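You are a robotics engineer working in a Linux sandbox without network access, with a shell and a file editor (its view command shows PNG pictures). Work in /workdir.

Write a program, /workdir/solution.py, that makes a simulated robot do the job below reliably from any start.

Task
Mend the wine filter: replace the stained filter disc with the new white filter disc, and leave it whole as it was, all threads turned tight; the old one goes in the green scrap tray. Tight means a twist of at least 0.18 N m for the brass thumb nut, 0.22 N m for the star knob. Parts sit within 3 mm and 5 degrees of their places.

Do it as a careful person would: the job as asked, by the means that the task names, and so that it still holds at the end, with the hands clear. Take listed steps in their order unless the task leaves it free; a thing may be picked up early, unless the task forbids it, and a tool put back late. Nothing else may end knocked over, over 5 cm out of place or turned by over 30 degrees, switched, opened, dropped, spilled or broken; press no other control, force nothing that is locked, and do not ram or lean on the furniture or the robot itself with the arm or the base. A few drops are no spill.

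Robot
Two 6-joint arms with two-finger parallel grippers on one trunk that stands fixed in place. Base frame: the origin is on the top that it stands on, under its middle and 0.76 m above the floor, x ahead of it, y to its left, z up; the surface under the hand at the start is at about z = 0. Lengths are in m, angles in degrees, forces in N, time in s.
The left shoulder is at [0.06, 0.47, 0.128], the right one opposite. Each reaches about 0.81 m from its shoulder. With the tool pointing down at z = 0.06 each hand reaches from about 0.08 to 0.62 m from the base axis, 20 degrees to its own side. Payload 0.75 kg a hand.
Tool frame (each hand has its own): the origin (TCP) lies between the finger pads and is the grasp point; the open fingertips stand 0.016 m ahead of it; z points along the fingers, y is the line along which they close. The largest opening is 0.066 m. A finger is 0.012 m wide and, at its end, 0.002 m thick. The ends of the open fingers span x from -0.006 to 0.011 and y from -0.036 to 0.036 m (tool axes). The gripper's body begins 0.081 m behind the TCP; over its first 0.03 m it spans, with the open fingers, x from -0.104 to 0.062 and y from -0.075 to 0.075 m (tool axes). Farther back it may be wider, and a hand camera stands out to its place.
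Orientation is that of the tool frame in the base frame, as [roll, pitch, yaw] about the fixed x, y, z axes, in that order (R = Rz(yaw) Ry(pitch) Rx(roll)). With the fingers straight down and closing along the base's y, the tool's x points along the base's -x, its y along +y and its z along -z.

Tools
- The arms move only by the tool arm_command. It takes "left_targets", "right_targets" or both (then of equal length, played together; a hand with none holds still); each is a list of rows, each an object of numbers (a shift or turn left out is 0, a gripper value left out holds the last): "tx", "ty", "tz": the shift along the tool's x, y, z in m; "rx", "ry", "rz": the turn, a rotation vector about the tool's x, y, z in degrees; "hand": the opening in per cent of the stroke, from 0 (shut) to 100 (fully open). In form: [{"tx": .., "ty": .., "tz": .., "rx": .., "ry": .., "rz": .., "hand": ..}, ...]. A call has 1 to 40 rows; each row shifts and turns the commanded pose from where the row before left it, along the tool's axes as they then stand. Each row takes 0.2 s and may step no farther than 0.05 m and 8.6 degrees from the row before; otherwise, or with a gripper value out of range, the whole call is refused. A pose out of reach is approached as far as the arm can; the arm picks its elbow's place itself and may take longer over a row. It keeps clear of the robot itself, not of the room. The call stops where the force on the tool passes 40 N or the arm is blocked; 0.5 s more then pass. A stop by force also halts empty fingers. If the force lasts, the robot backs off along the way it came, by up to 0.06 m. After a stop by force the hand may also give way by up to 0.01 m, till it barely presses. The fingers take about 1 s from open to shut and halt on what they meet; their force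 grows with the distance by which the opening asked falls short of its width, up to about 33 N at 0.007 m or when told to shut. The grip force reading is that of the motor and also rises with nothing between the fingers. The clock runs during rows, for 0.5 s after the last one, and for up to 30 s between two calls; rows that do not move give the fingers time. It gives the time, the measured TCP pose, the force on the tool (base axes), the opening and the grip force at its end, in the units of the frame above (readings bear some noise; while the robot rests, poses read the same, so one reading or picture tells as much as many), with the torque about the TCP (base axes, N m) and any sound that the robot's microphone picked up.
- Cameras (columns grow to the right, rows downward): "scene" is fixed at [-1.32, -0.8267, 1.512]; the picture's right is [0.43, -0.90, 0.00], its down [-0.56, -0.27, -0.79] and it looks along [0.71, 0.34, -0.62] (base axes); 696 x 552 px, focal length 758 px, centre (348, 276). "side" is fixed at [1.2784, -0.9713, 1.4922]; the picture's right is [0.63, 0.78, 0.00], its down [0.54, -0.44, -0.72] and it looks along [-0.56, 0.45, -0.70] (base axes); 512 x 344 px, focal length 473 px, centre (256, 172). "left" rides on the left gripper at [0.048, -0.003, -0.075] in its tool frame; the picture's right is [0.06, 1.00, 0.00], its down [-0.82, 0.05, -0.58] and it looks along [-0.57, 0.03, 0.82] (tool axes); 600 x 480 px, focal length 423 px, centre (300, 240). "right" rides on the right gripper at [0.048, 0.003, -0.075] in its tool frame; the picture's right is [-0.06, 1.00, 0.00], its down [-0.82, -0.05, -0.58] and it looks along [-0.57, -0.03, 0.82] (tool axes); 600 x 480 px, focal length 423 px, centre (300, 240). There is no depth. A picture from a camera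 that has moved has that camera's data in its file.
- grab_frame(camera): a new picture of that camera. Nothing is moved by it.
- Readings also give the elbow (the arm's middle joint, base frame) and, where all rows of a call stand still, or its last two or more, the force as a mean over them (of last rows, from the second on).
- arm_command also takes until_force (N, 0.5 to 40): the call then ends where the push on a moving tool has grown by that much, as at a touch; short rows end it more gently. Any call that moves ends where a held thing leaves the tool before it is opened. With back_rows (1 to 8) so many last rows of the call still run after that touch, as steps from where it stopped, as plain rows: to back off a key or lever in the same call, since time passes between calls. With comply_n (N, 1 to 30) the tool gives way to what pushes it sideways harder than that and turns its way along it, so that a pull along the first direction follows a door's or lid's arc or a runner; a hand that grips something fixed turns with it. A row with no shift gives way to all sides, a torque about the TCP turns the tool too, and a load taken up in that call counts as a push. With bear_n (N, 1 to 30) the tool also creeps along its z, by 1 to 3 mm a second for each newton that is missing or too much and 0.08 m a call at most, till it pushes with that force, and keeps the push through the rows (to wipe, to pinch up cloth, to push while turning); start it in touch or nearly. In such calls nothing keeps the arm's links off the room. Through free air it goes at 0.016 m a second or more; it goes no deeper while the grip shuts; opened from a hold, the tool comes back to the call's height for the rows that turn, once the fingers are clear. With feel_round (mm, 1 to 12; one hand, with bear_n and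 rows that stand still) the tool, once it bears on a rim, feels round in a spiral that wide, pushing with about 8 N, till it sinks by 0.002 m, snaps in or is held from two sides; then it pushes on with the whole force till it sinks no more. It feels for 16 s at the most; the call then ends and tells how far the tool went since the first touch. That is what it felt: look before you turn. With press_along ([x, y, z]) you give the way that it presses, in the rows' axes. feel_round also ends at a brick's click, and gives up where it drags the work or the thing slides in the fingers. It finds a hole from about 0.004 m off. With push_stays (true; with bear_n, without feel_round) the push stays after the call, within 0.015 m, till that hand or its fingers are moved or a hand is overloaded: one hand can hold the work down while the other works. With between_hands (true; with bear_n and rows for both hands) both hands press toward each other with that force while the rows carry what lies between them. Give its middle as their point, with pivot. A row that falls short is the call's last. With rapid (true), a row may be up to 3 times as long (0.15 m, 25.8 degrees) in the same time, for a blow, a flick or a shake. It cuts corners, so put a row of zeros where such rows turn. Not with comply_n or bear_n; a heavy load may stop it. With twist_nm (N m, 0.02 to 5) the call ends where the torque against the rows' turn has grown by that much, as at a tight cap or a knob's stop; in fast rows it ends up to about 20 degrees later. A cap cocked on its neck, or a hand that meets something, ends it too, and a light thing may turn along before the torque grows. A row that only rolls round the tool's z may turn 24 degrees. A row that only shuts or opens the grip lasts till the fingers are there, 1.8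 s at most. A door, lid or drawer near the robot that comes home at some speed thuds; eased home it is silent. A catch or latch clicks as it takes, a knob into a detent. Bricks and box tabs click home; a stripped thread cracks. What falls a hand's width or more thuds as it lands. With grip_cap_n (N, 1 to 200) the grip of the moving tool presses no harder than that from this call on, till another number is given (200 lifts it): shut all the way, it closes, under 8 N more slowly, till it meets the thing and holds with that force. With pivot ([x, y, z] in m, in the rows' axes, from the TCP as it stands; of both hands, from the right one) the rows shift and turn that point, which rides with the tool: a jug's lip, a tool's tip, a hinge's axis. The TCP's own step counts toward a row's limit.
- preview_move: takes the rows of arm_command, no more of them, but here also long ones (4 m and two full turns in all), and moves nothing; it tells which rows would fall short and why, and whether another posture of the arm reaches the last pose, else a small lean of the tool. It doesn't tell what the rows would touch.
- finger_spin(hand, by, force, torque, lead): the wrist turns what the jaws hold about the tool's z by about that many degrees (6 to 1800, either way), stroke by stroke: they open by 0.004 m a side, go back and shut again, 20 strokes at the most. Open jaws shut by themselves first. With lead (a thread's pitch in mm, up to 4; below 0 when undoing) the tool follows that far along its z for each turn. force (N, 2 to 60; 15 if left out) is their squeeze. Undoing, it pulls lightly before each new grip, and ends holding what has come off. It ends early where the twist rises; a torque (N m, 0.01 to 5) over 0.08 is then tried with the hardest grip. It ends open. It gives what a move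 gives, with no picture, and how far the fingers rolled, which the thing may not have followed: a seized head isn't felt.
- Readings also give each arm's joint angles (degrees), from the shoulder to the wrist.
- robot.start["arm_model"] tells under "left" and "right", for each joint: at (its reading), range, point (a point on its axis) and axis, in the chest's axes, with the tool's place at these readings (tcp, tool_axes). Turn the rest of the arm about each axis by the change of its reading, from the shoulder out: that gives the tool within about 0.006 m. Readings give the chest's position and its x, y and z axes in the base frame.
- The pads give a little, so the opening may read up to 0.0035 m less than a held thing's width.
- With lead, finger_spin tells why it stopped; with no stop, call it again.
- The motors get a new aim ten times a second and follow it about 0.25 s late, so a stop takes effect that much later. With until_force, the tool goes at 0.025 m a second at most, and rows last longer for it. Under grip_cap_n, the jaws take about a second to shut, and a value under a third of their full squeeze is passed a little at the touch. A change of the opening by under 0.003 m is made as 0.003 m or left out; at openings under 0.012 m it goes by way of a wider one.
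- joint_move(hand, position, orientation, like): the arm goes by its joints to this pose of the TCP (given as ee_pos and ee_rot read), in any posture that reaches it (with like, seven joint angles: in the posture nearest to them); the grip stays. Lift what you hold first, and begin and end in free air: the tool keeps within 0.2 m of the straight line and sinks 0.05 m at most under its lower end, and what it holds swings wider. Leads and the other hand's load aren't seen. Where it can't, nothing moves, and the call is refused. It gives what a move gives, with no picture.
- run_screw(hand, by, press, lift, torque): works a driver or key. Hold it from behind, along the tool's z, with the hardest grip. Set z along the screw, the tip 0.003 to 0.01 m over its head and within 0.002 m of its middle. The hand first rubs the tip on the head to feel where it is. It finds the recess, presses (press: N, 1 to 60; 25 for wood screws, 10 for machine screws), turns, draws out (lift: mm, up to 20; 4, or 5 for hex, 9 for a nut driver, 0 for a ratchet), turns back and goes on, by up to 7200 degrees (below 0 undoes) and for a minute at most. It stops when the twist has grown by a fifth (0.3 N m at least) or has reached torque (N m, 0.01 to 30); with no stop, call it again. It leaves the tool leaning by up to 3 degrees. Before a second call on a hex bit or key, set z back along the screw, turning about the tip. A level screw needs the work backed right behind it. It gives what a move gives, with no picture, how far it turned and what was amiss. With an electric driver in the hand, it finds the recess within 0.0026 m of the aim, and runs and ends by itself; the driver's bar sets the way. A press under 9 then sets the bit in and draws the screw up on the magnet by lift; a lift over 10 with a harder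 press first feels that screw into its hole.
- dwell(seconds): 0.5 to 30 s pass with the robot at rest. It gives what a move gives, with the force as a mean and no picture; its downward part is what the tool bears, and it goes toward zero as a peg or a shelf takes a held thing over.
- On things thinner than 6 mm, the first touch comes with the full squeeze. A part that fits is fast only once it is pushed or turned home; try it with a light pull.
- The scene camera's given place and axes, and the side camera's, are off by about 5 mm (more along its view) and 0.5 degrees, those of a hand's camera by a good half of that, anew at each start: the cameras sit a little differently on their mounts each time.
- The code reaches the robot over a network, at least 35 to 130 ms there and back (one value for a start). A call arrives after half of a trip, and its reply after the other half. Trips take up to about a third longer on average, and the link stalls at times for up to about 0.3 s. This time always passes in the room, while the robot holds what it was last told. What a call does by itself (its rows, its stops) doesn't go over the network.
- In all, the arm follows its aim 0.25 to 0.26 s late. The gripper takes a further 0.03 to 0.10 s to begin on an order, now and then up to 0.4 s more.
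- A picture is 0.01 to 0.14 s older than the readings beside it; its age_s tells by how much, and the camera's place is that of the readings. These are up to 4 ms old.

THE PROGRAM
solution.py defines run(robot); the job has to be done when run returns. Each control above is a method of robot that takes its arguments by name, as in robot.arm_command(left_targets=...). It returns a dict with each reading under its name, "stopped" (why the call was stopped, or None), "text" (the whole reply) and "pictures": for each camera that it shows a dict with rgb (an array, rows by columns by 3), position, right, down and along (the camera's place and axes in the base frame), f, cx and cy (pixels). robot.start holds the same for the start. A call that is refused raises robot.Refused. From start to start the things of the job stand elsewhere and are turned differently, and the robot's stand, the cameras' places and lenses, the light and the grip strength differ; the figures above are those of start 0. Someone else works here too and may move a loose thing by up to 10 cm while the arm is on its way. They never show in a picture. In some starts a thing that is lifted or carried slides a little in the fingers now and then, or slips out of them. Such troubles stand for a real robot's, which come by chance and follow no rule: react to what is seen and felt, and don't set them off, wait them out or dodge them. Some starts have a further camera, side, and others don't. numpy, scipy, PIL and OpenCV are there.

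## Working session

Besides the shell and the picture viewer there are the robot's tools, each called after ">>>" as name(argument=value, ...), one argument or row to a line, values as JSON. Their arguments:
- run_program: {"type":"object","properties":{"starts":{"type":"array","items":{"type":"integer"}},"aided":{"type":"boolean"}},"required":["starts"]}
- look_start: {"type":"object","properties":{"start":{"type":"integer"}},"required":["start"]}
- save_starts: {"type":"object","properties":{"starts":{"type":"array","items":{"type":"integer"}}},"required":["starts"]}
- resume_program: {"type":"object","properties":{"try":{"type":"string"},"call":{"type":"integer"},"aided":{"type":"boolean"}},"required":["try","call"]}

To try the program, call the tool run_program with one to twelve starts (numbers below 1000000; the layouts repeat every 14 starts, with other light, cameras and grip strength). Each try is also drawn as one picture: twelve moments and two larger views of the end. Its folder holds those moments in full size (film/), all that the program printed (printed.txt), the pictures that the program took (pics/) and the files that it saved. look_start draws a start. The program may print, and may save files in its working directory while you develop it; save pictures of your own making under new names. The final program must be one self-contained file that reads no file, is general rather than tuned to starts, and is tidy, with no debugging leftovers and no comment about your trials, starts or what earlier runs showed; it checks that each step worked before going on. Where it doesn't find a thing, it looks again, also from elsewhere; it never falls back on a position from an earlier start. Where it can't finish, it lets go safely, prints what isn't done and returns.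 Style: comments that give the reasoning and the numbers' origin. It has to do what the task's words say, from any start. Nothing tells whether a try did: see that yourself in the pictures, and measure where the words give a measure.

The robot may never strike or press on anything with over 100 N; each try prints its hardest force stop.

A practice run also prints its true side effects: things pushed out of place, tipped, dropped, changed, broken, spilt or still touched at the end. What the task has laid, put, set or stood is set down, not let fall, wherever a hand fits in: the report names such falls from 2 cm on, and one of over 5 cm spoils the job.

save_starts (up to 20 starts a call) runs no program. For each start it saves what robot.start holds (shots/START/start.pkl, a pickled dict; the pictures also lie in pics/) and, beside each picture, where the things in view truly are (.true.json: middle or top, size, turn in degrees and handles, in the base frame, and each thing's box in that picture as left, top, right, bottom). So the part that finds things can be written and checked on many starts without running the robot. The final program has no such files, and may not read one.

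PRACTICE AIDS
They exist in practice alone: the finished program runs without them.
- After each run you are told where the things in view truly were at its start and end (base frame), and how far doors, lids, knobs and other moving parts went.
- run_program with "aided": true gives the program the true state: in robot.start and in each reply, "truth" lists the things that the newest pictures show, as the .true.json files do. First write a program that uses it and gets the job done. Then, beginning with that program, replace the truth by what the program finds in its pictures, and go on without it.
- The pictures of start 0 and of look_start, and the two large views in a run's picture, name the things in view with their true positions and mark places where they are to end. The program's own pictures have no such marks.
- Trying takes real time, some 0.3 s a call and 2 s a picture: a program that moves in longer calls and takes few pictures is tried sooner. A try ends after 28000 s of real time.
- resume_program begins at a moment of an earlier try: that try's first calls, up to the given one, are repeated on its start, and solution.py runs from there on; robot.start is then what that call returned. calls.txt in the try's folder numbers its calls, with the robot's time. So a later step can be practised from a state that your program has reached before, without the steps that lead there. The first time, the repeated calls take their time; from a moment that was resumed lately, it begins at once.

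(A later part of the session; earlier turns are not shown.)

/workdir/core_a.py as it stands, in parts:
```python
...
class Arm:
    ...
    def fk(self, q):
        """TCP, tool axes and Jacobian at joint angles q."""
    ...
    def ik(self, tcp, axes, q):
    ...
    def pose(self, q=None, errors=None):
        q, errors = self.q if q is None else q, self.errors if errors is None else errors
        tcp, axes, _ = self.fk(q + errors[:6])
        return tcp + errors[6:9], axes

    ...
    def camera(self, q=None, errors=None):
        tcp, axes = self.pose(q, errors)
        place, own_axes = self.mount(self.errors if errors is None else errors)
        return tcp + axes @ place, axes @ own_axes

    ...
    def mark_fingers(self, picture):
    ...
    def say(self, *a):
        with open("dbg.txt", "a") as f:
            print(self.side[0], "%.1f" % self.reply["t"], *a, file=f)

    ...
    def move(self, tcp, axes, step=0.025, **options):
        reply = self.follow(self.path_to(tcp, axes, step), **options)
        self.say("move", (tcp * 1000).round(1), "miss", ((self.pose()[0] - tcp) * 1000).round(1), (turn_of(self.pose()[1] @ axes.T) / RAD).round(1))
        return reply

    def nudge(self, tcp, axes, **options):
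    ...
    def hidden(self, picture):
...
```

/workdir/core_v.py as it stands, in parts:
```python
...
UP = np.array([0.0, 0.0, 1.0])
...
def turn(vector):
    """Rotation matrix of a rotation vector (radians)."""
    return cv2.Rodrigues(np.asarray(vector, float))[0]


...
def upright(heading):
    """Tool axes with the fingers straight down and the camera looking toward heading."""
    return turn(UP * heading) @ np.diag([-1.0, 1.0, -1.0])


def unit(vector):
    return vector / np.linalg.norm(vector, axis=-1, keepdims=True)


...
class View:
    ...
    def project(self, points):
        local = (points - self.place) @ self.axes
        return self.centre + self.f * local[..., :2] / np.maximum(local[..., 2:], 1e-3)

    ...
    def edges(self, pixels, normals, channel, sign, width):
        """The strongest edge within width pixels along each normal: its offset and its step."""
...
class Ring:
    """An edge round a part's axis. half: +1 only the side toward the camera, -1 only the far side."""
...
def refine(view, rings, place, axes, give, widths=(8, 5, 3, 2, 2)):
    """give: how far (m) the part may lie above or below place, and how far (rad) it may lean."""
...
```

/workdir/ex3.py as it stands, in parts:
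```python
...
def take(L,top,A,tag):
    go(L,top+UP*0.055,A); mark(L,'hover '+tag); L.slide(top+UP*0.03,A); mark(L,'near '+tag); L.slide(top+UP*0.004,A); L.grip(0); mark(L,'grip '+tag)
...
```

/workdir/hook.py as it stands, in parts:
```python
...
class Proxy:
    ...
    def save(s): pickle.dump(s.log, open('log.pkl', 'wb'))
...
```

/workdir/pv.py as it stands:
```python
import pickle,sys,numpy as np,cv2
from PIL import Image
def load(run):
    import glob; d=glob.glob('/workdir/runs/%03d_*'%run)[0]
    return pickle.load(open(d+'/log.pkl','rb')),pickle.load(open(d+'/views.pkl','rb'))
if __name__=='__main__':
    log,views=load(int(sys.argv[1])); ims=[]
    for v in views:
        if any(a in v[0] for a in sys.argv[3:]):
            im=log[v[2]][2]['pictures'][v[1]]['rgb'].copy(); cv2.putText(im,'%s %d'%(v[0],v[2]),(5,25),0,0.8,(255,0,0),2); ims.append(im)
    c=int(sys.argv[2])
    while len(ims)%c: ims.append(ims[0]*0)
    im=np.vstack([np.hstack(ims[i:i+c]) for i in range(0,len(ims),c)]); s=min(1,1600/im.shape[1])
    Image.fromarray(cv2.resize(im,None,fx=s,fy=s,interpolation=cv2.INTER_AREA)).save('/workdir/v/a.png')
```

```bash
cd /workdir && cat runs/016_start1/dbg.txt | tr -s ' ' | grep -v -e ^right_ -e ^left_ -e ^chest
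```

```text
r 3.0 move [ 200. -350. 300.] miss [-5.7 -2.6 1.6] [ 1.1 -0.6 -0.1]
l 4.0 long [-0.0047 -0.3194 -1.3247 0.0636 -0.1236 -0.5238]
l 24.1 0 q [-0.01 0.02 0.24 0.42 0.61 0.87 1.04 1.05 1.05 1.04 0.93 0.67 0.64 0.42 0.14 0.13 -0.19 -0.41 -0.39 -0.52 -0.53 -0.53 -0.47 -0.43 -0.26 -0.05 0.23]
l 24.1 0 lead [ 0.21 0.38 0.36 0.38 0.39 0.33 0.36 0.15 -0.05 -0.24 -0.33 -0.27 -0.44 -0.42 -0.34 -0.53 -0.41 -0.39 -0.61 -0.28 -0.07 0.13 0.27 0.43 0.46 0.45 0.37] others [1.58 0.27 0.69 0.39 0.79 0.52]
l 45.0 1 q [0.76 0.9 1.18 1.2 1.3 1.39 2.06 1.99 1.92 1.99 1.96 2.08 1.98 2. 2.09 1.56 1.58 1.14 1.19 1.22 1.18 1.14 1.14 1.13 1.04 1.2 1.03]
l 45.0 1 lead [-0.56 -0.5 -0.58 -0.4 -0.3 -0.19 -0.66 -0.79 -0.92 -1.19 -1.36 -1.68 -1.78 -2. -2.29 -1.96 -2.18 -1.94 -2.19 -2.02 -1.78 -1.54 -1.34 -1.13 -0.84 -0.8 -0.43] others [0.13 1.33 1.04 0.24 1.42 0.11]
l 65.9 2 q [ 0.47 1.04 1.04 1.67 1.93 1.89 2.03 1.98 1.95 1.84 0.92 1.07 0.83 0.72 0.49 0.35 0.25 -0.42 -0.76 -0.62 -0.3 0.19 0.59 0.55 0.64 0.65 1.45]
l 65.9 2 lead [-0.27 -0.64 -0.44 -0.87 -0.93 -0.69 -0.63 -0.78 -0.95 -1.04 -0.32 -0.67 -0.63 -0.72 -0.69 -0.75 -0.85 -0.38 -0.24 -0.18 -0.3 -0.59 -0.79 -0.55 -0.44 -0.25 -0.85] others [0.11 0.32 2.79 0.28 1.26 0.14]
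l 86.8 3 q [-0.1 0.35 0.35 0.35 0.78 0.86 1.24 1.31 1.3 0.78 0.78 0.35 0.35 -0.08 -0.09 -0.09 -0.6 -0.6 -1.03 -1.09 -0.58 -0.58 -0.31 -0.24 0.23 0.23 0.23]
l 86.8 3 lead [ 0.3 0.05 0.25 0.45 0.22 0.34 0.16 -0.11 -0.3 0.02 -0.18 0.05 -0.15 0.08 -0.11 -0.31 -0. -0.2 0.03 0.29 -0.02 0.18 0.11 0.24 -0.03 0.17 0.37] others [0.07 0.24 0.62 2.4 0.74 0.12]
l 107.7 4 q [ 0.41 0.51 0.52 1.14 1.14 0.81 1.55 0.9 1.27 1.03 0.63 0.54 0.1 0.19 -0.05 -0.15 -0.47 -1.17 -1.2 -1.18 -1.18 -0.27 -0.42 -0.41 -0.45 0.53 0.38]
l 107.7 4 lead [-0.21 -0.11 0.08 -0.34 -0.14 0.39 -0.15 0.3 -0.27 -0.23 -0.03 -0.14 0.1 -0.19 -0.15 -0.25 -0.13 0.37 0.2 0.38 0.58 -0.13 0.22 0.41 0.65 -0.13 0.22] others [0.09 0.22 0.64 0.31 2.76 0.12]
l 128.6 5 q [-0.05 0.15 0.16 0.35 0.55 0.64 0.93 0.93 0.93 0.93 0.93 0.73 0.73 0.63 0.43 0.03 -0.17 -0.37 -0.56 -0.56 -0.56 -0.56 -0.37 -0.37 -0.37 -0.17 0.13]
l 128.6 5 lead [ 0.25 0.25 0.44 0.45 0.45 0.56 0.47 0.27 0.07 -0.13 -0.33 -0.33 -0.53 -0.63 -0.63 -0.43 -0.43 -0.43 -0.44 -0.24 -0.04 0.16 0.17 0.37 0.57 0.57 0.47] others [0.04 0.1 0.21 0.07 0.61 1.5 ]
l 132.6 roll [-0.0021 -0.9388 -0.6584 0.037 0.0604 -0.2526] [0.245, -0.007, 0.2033] [0.1, -1.7, 0.9] [0.06, 0.07, 0.14]
l 137.2 roll [ 0.003 -0.9959 -0.4358 0.0137 0.1173 0.6292] [0.2453, -0.0077, 0.2039] [3.2, -9.4, 4.0] [0.11, 0.06, -0.13]
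l 141.8 roll [-0.0114 -0.9317 -0.5119 0.2277 0.0289 -0.3164] [0.2456, -0.007, 0.2041] [3.0, -5.6, 2.8] [0.12, -0.02, 0.12]
l 143.3 grip 0 0.0 25.3 [245.1 -7.2 203.9] []
l 143.3 [ 0.0131 -0.8975 -0.6113 0.0029 0.1088 -0.1474] [-1.0, 4.1, -1.6]
l 145.2 grip 100 0.0656 0.1 [245.6 -7.5 203.7] []
l 145.2 [-0.0001 -1.0044 -0.4609 0.1438 0.1014 -0.1264] [3.1, -8.8, 4.1]
l 147.0 roll 100 q6 -50.4 lead 0.4 [245.5 -7.5 201.6] T [0.13, 0.01, -0.08] 0.0656 []
l 147.0 [ 0.0448 -0.9415 -0.9852 -0.0084 0.4353 0.3647] [5.4, -13.9, 5.8]
```

```bash
cd /workdir && cat > ex2.py <<'E'
from ex1 import *
def run0(robot):
    L,Rr=Arm(robot,'left'),Arm(robot,'right')
    Rr.move(np.array([0.2,-0.35,0.3]),upright(0))
    def aim(q):
        p,A,_=L.fk(q); like=np.zeros(7); like[L.live]=q/RAD; L.q_told=q
        return L.take(robot.joint_move(hand='left',position=list(map(float,p)),orientation=list(map(float,Rotation.from_matrix(A).as_euler('xyz',degrees=True))),like=list(map(float,like))))
    P=np.array([0.245,-0.007,0.19]); A=upright(-0.5)
    rad=unit((P-L.shoulder)*[1,1,0]); B=np.array([rad,np.cross(UP,rad),UP])
    aim(L.ik(P+UP*0.04,A,L.q)); L.leads+=np.array([0,-0.9,-0.6,0,0,0])*RAD
    send=L.send; rng=np.random.default_rng(0); say=L.say; L.say=lambda *a:None
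    for mode in ('rows','joint','rows','joint'):
        L.send=send if mode=='rows' else (lambda told,**o: aim(told[-1]))
        E=[]
        for rep in range(8):
            G=P+np.r_[rng.normal(0,0.001,2),0]
            L.nudge(G+UP*0.016,A); e=[]
            for h in (0.012,0.008,0.004,0):
                L.nudge(G+UP*h,A); e.append(B@(L.pose()[0]-G-UP*h)*1000)
            E.append(e)
        E=np.array(E); say(mode,'rms by step',np.sqrt((E**2).mean(0)).round(2).tolist(),'max last',np.abs(E[:,-1]).max(0).round(1),(L.leads/RAD).round(1).tolist())
def run(robot):
    robot=Proxy(robot)
    try: run0(robot)
    finally: robot.save()
E
```

```text
(no output)
```

>>> run_program(
  starts=[1,2],
  aided=true,
)

```text
start 1: the program ran to its end; ended at 147 s after 162 calls; force stops 0; side effects: none; picture: runs/017_start1/film.png
truly, at the start (base frame, m): white filter disc middle [0.245, -0.007, 0.048], turned -90.0 degrees; white filter disc middle [0.27, 0.208, 0.028], turned -90.0 degrees; filter dome middle [0.245, -0.007, 0.078], turned -90.0 degrees; brass thumb nut middle [0.245, -0.007, 0.097], turned -90.0 degrees; star knob middle [0.245, -0.007, 0.14], turned -90.0 degrees; stained filter disc middle [0.245, -0.007, 0.076], turned -90.0 degrees; green scrap tray top [0.314, -0.229, 0.004], turned -102.0 degrees; wine filter base middle [0.245, -0.007, 0.067], turned -90.0 degrees; disc board middle [0.27, 0.208, 0.015], turned -90.0 degrees; scrap tray middle [0.314, -0.229, 0.014], turned -102.0 degrees; glass middle [0.603, 0.15, 0.045], turned -170.0 degrees; water carafe middle [0.61, 0.278, 0.105], turned 180.0 degrees
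truly, at the end (base frame, m): white filter disc middle [0.245, -0.007, 0.048], turned -90.0 degrees; white filter disc middle [0.27, 0.208, 0.028], turned -90.0 degrees; filter dome middle [0.245, -0.007, 0.078], turned -90.0 degrees; brass thumb nut middle [0.245, -0.007, 0.097], turned -90.0 degrees; star knob middle [0.245, -0.007, 0.14], turned -90.0 degrees; stained filter disc middle [0.245, -0.007, 0.076], turned -90.0 degrees; green scrap tray top [0.314, -0.229, 0.004], turned -102.0 degrees; wine filter base middle [0.245, -0.007, 0.067], turned -90.0 degrees; disc board middle [0.27, 0.208, 0.015], turned -90.0 degrees; scrap tray middle [0.314, -0.229, 0.014], turned -102.0 degrees; wine filter leaflet middle [0.54, -0.415, 0.133], turned -89.0 degrees; glass middle [0.603, 0.15, 0.045], turned -170.0 degrees

start 2: the program ran to its end; ended at 150 s after 162 calls; force stops 0; side effects: none; picture: runs/017_start2/film.png
truly, at the start (base frame, m): white filter disc middle [0.245, -0.007, 0.048], turned -90.0 degrees; white filter disc middle [0.27, 0.208, 0.028], turned -90.0 degrees; filter dome middle [0.245, -0.007, 0.078], turned -90.0 degrees; brass thumb nut middle [0.245, -0.007, 0.097], turned -90.0 degrees; star knob middle [0.245, -0.007, 0.14], turned -90.0 degrees; stained filter disc middle [0.245, -0.007, 0.076], turned -90.0 degrees; green scrap tray top [0.302, -0.224, 0.004], turned -81.0 degrees; wine filter base middle [0.245, -0.007, 0.067], turned -90.0 degrees; scrap tray middle [0.302, -0.224, 0.014], turned -81.0 degrees; disc board middle [0.27, 0.208, 0.015], turned -90.0 degrees; glass middle [0.598, 0.129, 0.045], turned 169.0 degrees; water carafe middle [0.61, 0.278, 0.105], turned 180.0 degrees
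truly, at the end (base frame, m): white filter disc middle [0.245, -0.007, 0.048], turned -90.0 degrees; white filter disc middle [0.27, 0.208, 0.028], turned -90.0 degrees; filter dome middle [0.245, -0.007, 0.078], turned -90.0 degrees; brass thumb nut middle [0.245, -0.007, 0.097], turned -90.0 degrees; star knob middle [0.245, -0.007, 0.14], turned -90.0 degrees; stained filter disc middle [0.245, -0.007, 0.076], turned -90.0 degrees; green scrap tray top [0.302, -0.224, 0.004], turned -81.0 degrees; wine filter base middle [0.245, -0.007, 0.067], turned -90.0 degrees; disc board middle [0.27, 0.208, 0.015], turned -90.0 degrees; scrap tray middle [0.302, -0.224, 0.014], turned -81.0 degrees; wine filter leaflet middle [0.549, -0.402, 0.133], turned -94.0 degrees; glass middle [0.598, 0.129, 0.045], turned 169.0 degrees
```

```bash
cd /workdir && cat runs/01[78]_start*/dbg.txt | tr -s ' '
```

```text
r 3.0 move [ 200. -350. 300.] miss [-5.7 -2.6 1.6] [ 1.1 -0.6 -0.1]
l 43.8 rows rms by step [[0.57, 0.86, 2.68], [0.65, 0.72, 1.76], [0.27, 0.6, 1.31], [0.48, 0.48, 0.79]] max last [1. 0.8 1.4] [[0.5, -0.3, -0.1, 0.2, 0.8, 0.2], [-0.3, -1.9, -1.9, -0.2, -0.3, -0.2]]
l 75.6 joint rms by step [[0.61, 0.62, 3.77], [0.38, 0.47, 1.21], [0.24, 0.71, 1.19], [0.29, 0.32, 0.62]] max last [0.6 0.5 1.2] [[0.4, -0.3, -0.3, 0.2, 0.5, 0.2], [-0.3, -2.2, -1.6, -0.2, 0.1, -0.2]]
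l 115.1 rows rms by step [[0.64, 0.68, 1.71], [0.41, 0.59, 1.27], [0.44, 0.55, 0.83], [0.37, 0.47, 0.41]] max last [0.8 0.8 0.9] [[0.4, -0.6, 0.2, 0.2, -0.0, 0.2], [-0.4, -2.1, -0.9, -0.2, -0.4, -0.2]]
l 147.0 joint rms by step [[0.58, 0.55, 3.22], [0.51, 0.38, 1.46], [0.17, 0.37, 1.05], [0.32, 0.43, 0.72]] max last [0.6 0.9 1.4] [[0.5, -0.4, 0.1, 0.2, 0.3, 0.2], [-0.3, -2.1, -1.4, -0.2, -0.3, -0.2]]
r 2.8 move [ 200. -350. 300.] miss [-3.1 -1.5 0.9] [ 0.9 -0.4 -0.1]
l 44.5 rows rms by step [[0.74, 0.42, 1.76], [0.84, 0.52, 0.65], [0.47, 0.66, 1.21], [0.45, 0.46, 0.53]] max last [0.7 1.1 1. ] [[0.2, -0.7, -0.0, 0.2, 0.5, 0.2], [-0.2, -2.0, -0.8, -0.2, -0.2, -0.2]]
l 77.2 joint rms by step [[0.88, 0.42, 1.82], [0.5, 0.45, 1.18], [0.47, 0.26, 1.09], [0.37, 0.53, 1.07]] max last [0.9 0.8 2.1] [[0.3, -0.5, 0.1, 0.2, 0.3, 0.2], [-0.2, -2.1, -1.2, -0.2, -0.2, -0.2]]
l 117.3 rows rms by step [[0.75, 0.73, 1.64], [0.74, 0.39, 1.1], [0.46, 0.25, 1.37], [0.47, 0.64, 0.47]] max last [0.9 1.2 0.6] [[0.2, -0.8, 0.6, 0.2, 0.1, 0.2], [-0.1, -2.4, -1.2, -0.2, -0.6, -0.2]]
l 150.2 joint rms by step [[0.36, 0.31, 1.91], [0.57, 0.37, 1.12], [0.52, 0.49, 1.25], [0.33, 0.28, 0.96]] max last [0.6 0.6 1.6] [[0.2, -0.4, 0.3, 0.2, 0.5, 0.2], [-0.3, -2.1, -1.6, -0.2, -0.4, -0.2]]
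```

```bash
cd /workdir
cat > off.py <<'E'
from core_a import *
import pv
from PIL import Image
np.set_printoptions(suppress=True, precision=4, linewidth=250)
class Run:
    def __init__(s,run):
        s.log,s.views=pv.load(run)
        class R: start=s.log[0][2]
        s.arms={k:Arm(R,k) for k in ('left','right')}
        for k,a in s.arms.items(): a.mark_fingers(R.start['pictures'][k])
    def view(s,n):
        tag,side,i,q,err,op=[v for v in s.views if v[2]==n][0][:6]; a=s.arms[side]; a.q,a.errors,a.opening=q,err,op
        pic=s.log[i][2]['pictures'][side]; place,axes=a.camera(); v=View(pic,a.table_colour,axes,place,a.hidden(pic)); v.tool=a.pose(); v.truth=s.log[i][2].get('truth'); v.tag=tag
        return v
def crop(v,c,half=110,scale=3,rings=(),axes=np.eye(3),gain=1.0,img=None):
    u=np.round(v.project(np.array(c))).astype(int); M=np.float32([[scale,0,-(u[0]-half)*scale],[0,scale,-(u[1]-half)*scale]])
    im=cv2.warpAffine(np.clip((v.raw if img is None else img)*gain,0,255).astype(np.uint8),M,(2*half*scale,)*2,flags=cv2.INTER_CUBIC)
    for r in rings:
        P=c+r.points@axes.T
        if r.half: P=P[r.half*((v.place-P)*(r.outward@axes.T)).sum(1)>0]
        for p in v.project(P): cv2.circle(im,tuple(np.round((p-u+half)*scale).astype(int)),1,(255,0,0) if r.coarse else (0,255,0),-1)
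    return im
def sheet(ims,c,name='a'):
    ims=list(ims)
    while len(ims)%c: ims.append(ims[0]*0)
    im=np.vstack([np.hstack(ims[i:i+c]) for i in range(0,len(ims),c)]); s=min(1,1600/im.shape[1])
    Image.fromarray(cv2.resize(im,None,fx=s,fy=s,interpolation=cv2.INTER_AREA)).save('/workdir/v/%s.png'%name)
E
cat > t1.py <<'E'
from off import *
R=Run(14); f=np.array([.2582,-.0062,0])
ims=[crop(R.view(89),R.view(89).tool[0]-UP*0.008,130,2,gain=2),crop(R.view(103),[.411,.067,.02],130,2,gain=2),crop(R.view(115),f+UP*.12,130,2),crop(R.view(130),R.view(130).tool[0]-UP*0.008,130,2),crop(R.view(143),[.425,.186,.09],130,2),crop(R.view(155),f+UP*.1,130,2,gain=1.3)]
sheet(ims,3)
E
python3 t1.py
```

```text
(no output)
```

View /workdir/v/a.png

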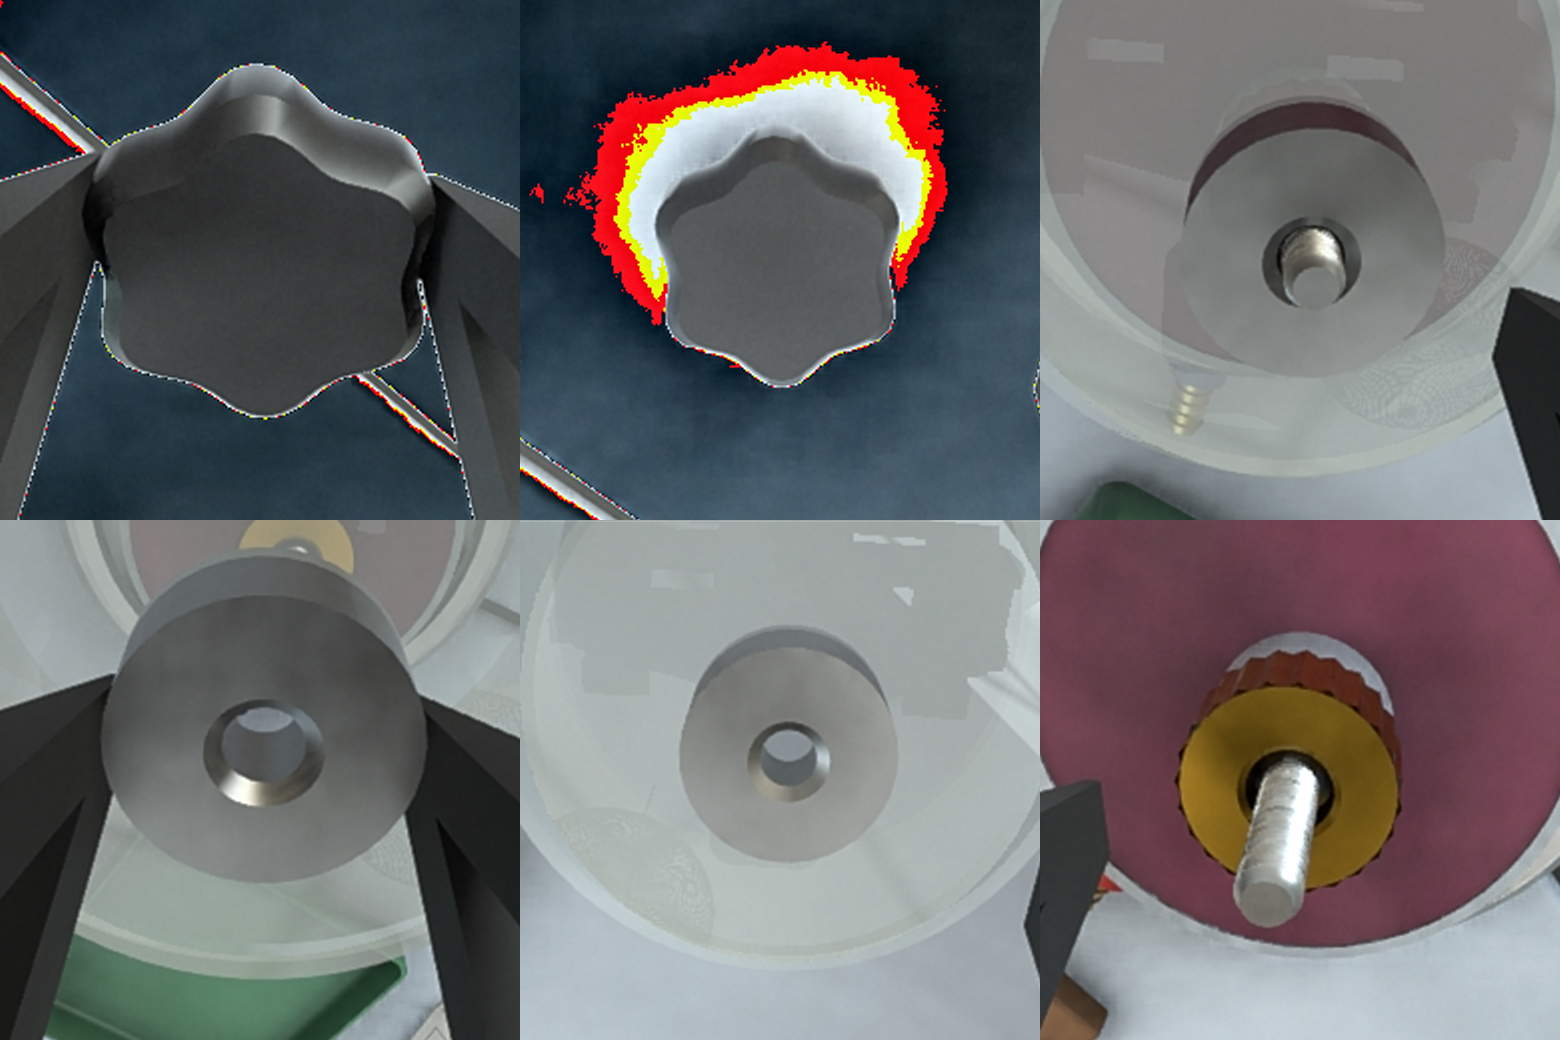

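```bash
cd /workdir && sed -i 's/np.clip((v.raw if img is None else img)\*gain/np.clip((v.raw if img is None else img)*float(gain)/' off.py && cat >> off.py <<'E'
def fit_rings(items,specs,give=(0.0003,0.002),rounds=4,show=True,gain=1.0,half=130):
    """items: (view, place, axes); specs: list of dicts for Ring, 'fix' = names held"""
    items=[list(i) for i in items]; firsts=[i[1].copy() for i in items]
    mk=lambda sp:[Ring(**{k:v for k,v in s.items() if k!='fix'}) for s in sp]
    for it in range(rounds):
        rings=mk(specs); obs=[]
        for k,(v,p,A) in enumerate(items):
            p=p.copy(); p[2]=firsts[k][2]
            if it==0: p,A,q,n=refine(v,rings,p,A,give); items[k][1:]=p,A
            for j,r in enumerate(rings):
                pts=p+r.points@A.T; out=r.outward@A.T; px=v.project(pts); t=v.project(pts+1e-4*np.cross(A[:,2],out))-px
                nm=unit(np.c_[t[:,1],-t[:,0]]); nm*=np.sign(((v.project(pts+1e-4*out)-px)*nm).sum(1))[:,None]
                off,st,fr=v.edges(px,nm,r.channel,r.sign,6 if it<2 else 3)
                if r.half: fr&=r.half*unit((v.place-pts)*[1,1,0])[:,None].__mul__(out[:,None]).sum((1,2))>0.15
                use=fr&(st>r.step); obs.append((k,j,np.arange(len(px))[use]/len(px)*2*np.pi,(px+off[:,None]*nm)[use],nm[use],np.median(st[fr]) if fr.any() else 0,fr.sum()))
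        keys=[(j,n) for j,s in enumerate(specs) for n in ('radius','height','lobes') if n in s and n not in s.get('fix','')]
        def res(x,split=False):
            sp=[dict(s) for s in specs]
            for (j,n),d in zip(keys,x): sp[j][n]+=d
            o=[]
            for k,j,a,px,nm,_,_ in obs:
                v,p,A=items[k]; d=x[len(keys)+3*k:][:3]; s=sp[j]; r=s['radius']+s.get('lobes',0)*np.cos(6*a)
                P=np.r_[p[:2]+d[:2],firsts[k][2]]+np.c_[r*np.cos(a),r*np.sin(a),a*0+s['height']]@(turn(UP*d[2]*30)@A).T
                o.append(((v.project(P)-px)*nm).sum(1))
            return (o,sp) if split else np.concatenate(o+[x/0.002])
        x=least_squares(res,np.zeros(len(keys)+3*len(items)),loss='cauchy',f_scale=1,x_scale=1e-3).x
        o,specs=res(x,True)
        for k in range(len(items)):
            d=x[len(keys)+3*k:][:3]; items[k][1]=np.r_[items[k][1][:2]+d[:2],firsts[k][2]]; items[k][2]=turn(UP*d[2]*30)@items[k][2]
    for j,s in enumerate(specs):
        print({k:(round(float(v),5) if isinstance(v,float) else v) for k,v in s.items()},[ '%d/%d %.2f'%((np.abs(r)<1).sum(),ob[6],ob[5]) for r,ob in zip(o,obs) if ob[1]==j])
    print([ (i[1]*1000).round(1).tolist() for i in items])
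    if show: sheet([crop(v,p,half,2,mk(specs),A,gain) for v,p,A in items],3)
    return specs
E
cat > t1.py <<'E'
from off import *
R=Run(14); f=np.array([.2582,-.0062,0]); z0=-0.0009
KN=[dict(radius=0.0195,height=-0.002,channel='light',sign=1,half=-1,coarse=True,lobes=0.0017,step=0.08),dict(radius=0.0195,height=-0.014,channel='light',sign=1,half=1,coarse=True,lobes=0.0017,step=0.08)]
rings=[Ring(**s) for s in KN]; items=[]
for n,p in ((20,[.251,-.012,.153+z0]),(24,[.251,-.012,.153+z0]),(103,[.411,.067,.027+z0]),(101,[.411,.067,.027+z0]),(33,[.251,-.012,.153+z0]),(106,[.411,.067,.027+z0])):
    if n==106: continue
    v=R.view(n); b=max((refine(v,rings,np.array(p),turn(UP*a*RAD),(0.0002,0.001)) for a in range(0,60,15)),key=lambda r:r[3]); items.append((v,np.r_[b[0][:2],p[2]],b[1]))
fit_rings(items,KN,gain=1.6)
E
python3 t1.py
```

```text
{'radius': 0.01992, 'height': -0.00198, 'channel': 'light', 'sign': 1, 'half': -1, 'coarse': True, 'lobes': 0.00174, 'step': 0.08} ['33/34 0.37', '35/35 0.36', '32/33 0.30', '36/36 0.39', '22/22 0.48']
{'radius': 0.01897, 'height': -0.01339, 'channel': 'light', 'sign': 1, 'half': 1, 'coarse': True, 'lobes': 0.0018, 'step': 0.08} ['13/18 0.13', '11/18 0.10', '15/18 0.14', '8/18 0.08', '5/18 0.07']
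[[252.1, -12.8, 152.1], [252.5, -12.9, 152.1], [411.1, 66.6, 26.1], [411.3, 66.9, 26.1], [252.6, -12.9, 152.1]]
```

View /workdir/v/a.png

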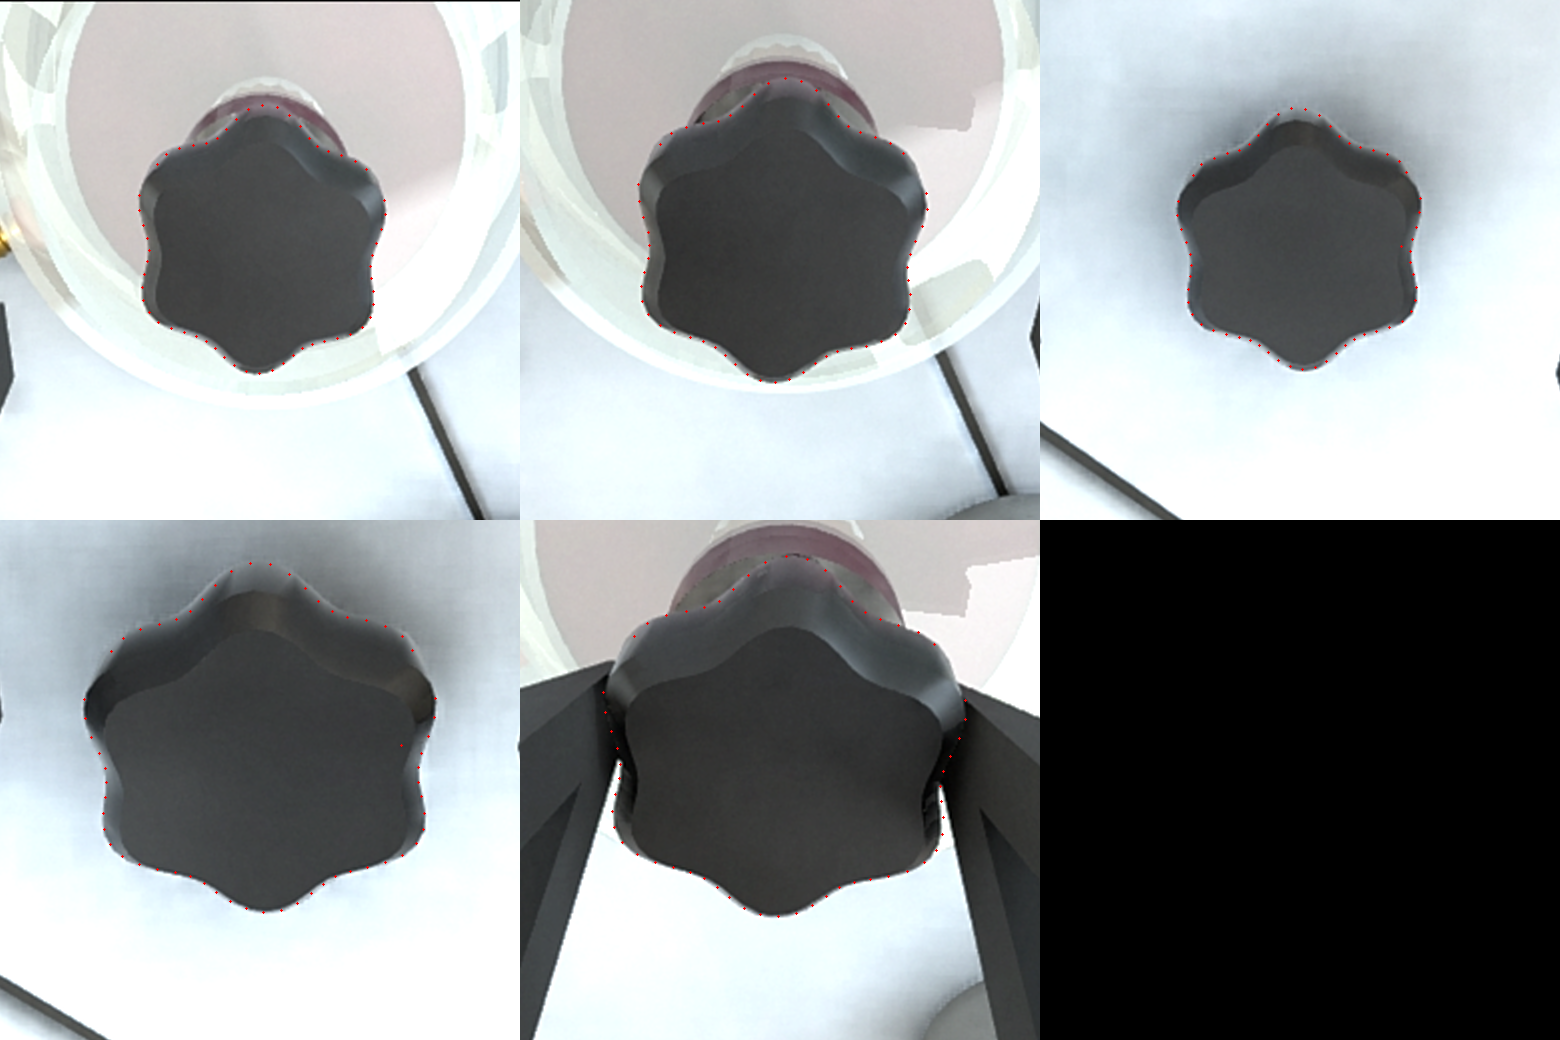

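```bash
cd /workdir && cat > t1.py <<'E'
from off import *
R=Run(14); f=np.array([.2588,-.0062,0]); z0=-0.0009; I=np.eye(3)
NK=[dict(radius=0.018,height=0,channel='colour',sign=0,coarse=True,step=0.015,fix='height'),dict(radius=0.0065,height=0,channel='colour',sign=0,step=0.02,fix='height'),dict(radius=0.018,height=-0.016,channel='colour',sign=0,half=1,step=0.015,fix='radius')]
items=[(R.view(n),np.array(p),I) for n,p in ((106,f+UP*(.126+z0)),(115,f+UP*(.126+z0)),(143,[.423,.187,.096+z0]),(141,[.423,.187,.096+z0]))]
for n in (130,132):
    v=R.view(n); items.append((v,v.tool[0]-UP*0.003,I))
fit_rings(items,NK,gain=1.0,show=False,rounds=5)
NU=[dict(radius=0.0135,height=0,channel='yellow',sign=-1,coarse=True,step=0.1,fix='height'),dict(radius=0.0475,height=-0.0316,channel='red',sign=-1,half=-1,step=0.05),dict(radius=0.0475,height=-0.0307,channel='red',sign=-1,half=1,step=0.05),dict(radius=0.015,height=-0.0316,channel='red',sign=1,half=1,step=0.05)]
items=[(R.view(n),f+UP*(.105+z0),I) for n in (148,155,163)]
for v,_,_ in items: c=v.channel; c['yellow']=c['warm']-c['red']
fit_rings(items,NU,half=200)
E
python3 t1.py
```

```text
{'radius': 0.01814, 'height': 0, 'channel': 'colour', 'sign': 0, 'coarse': True, 'step': 0.015, 'fix': 'height'} ['52/54 0.11', '45/54 0.07', '51/54 0.11', '50/54 0.24', '3/36 0.01', '2/36 0.01']
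{'radius': 0.0068, 'height': 0, 'channel': 'colour', 'sign': 0, 'step': 0.02, 'fix': 'height'} ['36/36 0.32', '35/36 0.20', '34/36 0.16', '34/36 0.13', '3/36 0.01', '4/36 0.01']
{'radius': 0.018, 'height': -0.01337, 'channel': 'colour', 'sign': 0, 'half': 1, 'step': 0.015, 'fix': 'radius'} ['17/17 0.26', '18/18 0.22', '14/18 0.16', '16/18 0.13', '10/17 0.07', '8/18 0.15']
[[258.6, -4.5, 125.1], [258.7, -4.2, 125.1], [421.6, 189.8, 95.1], [421.8, 189.6, 95.1], [244.3, 8.6, 244.6], [423.0, 192.1, 240.2]]
{'radius': 0.01536, 'height': 0, 'channel': 'yellow', 'sign': -1, 'coarse': True, 'step': 0.1, 'fix': 'height'} ['38/46 0.42', '39/46 0.42', '20/30 0.25']
{'radius': 0.04674, 'height': -0.03125, 'channel': 'red', 'sign': -1, 'half': -1, 'step': 0.05} ['69/69 0.25', '65/65 0.24', '43/47 0.24']
{'radius': 0.0475, 'height': -0.0307, 'channel': 'red', 'sign': -1, 'half': 1, 'step': 0.05} ['0/0 0.00', '0/0 0.00', '0/0 0.00']
{'radius': 0.01517, 'height': -0.02729, 'channel': 'red', 'sign': 1, 'half': 1, 'step': 0.05} ['16/16 0.20', '16/16 0.20', '16/16 0.19']
[[258.4, -4.5, 104.1], [258.7, -4.8, 104.1], [259.3, -4.4, 104.1]]
```

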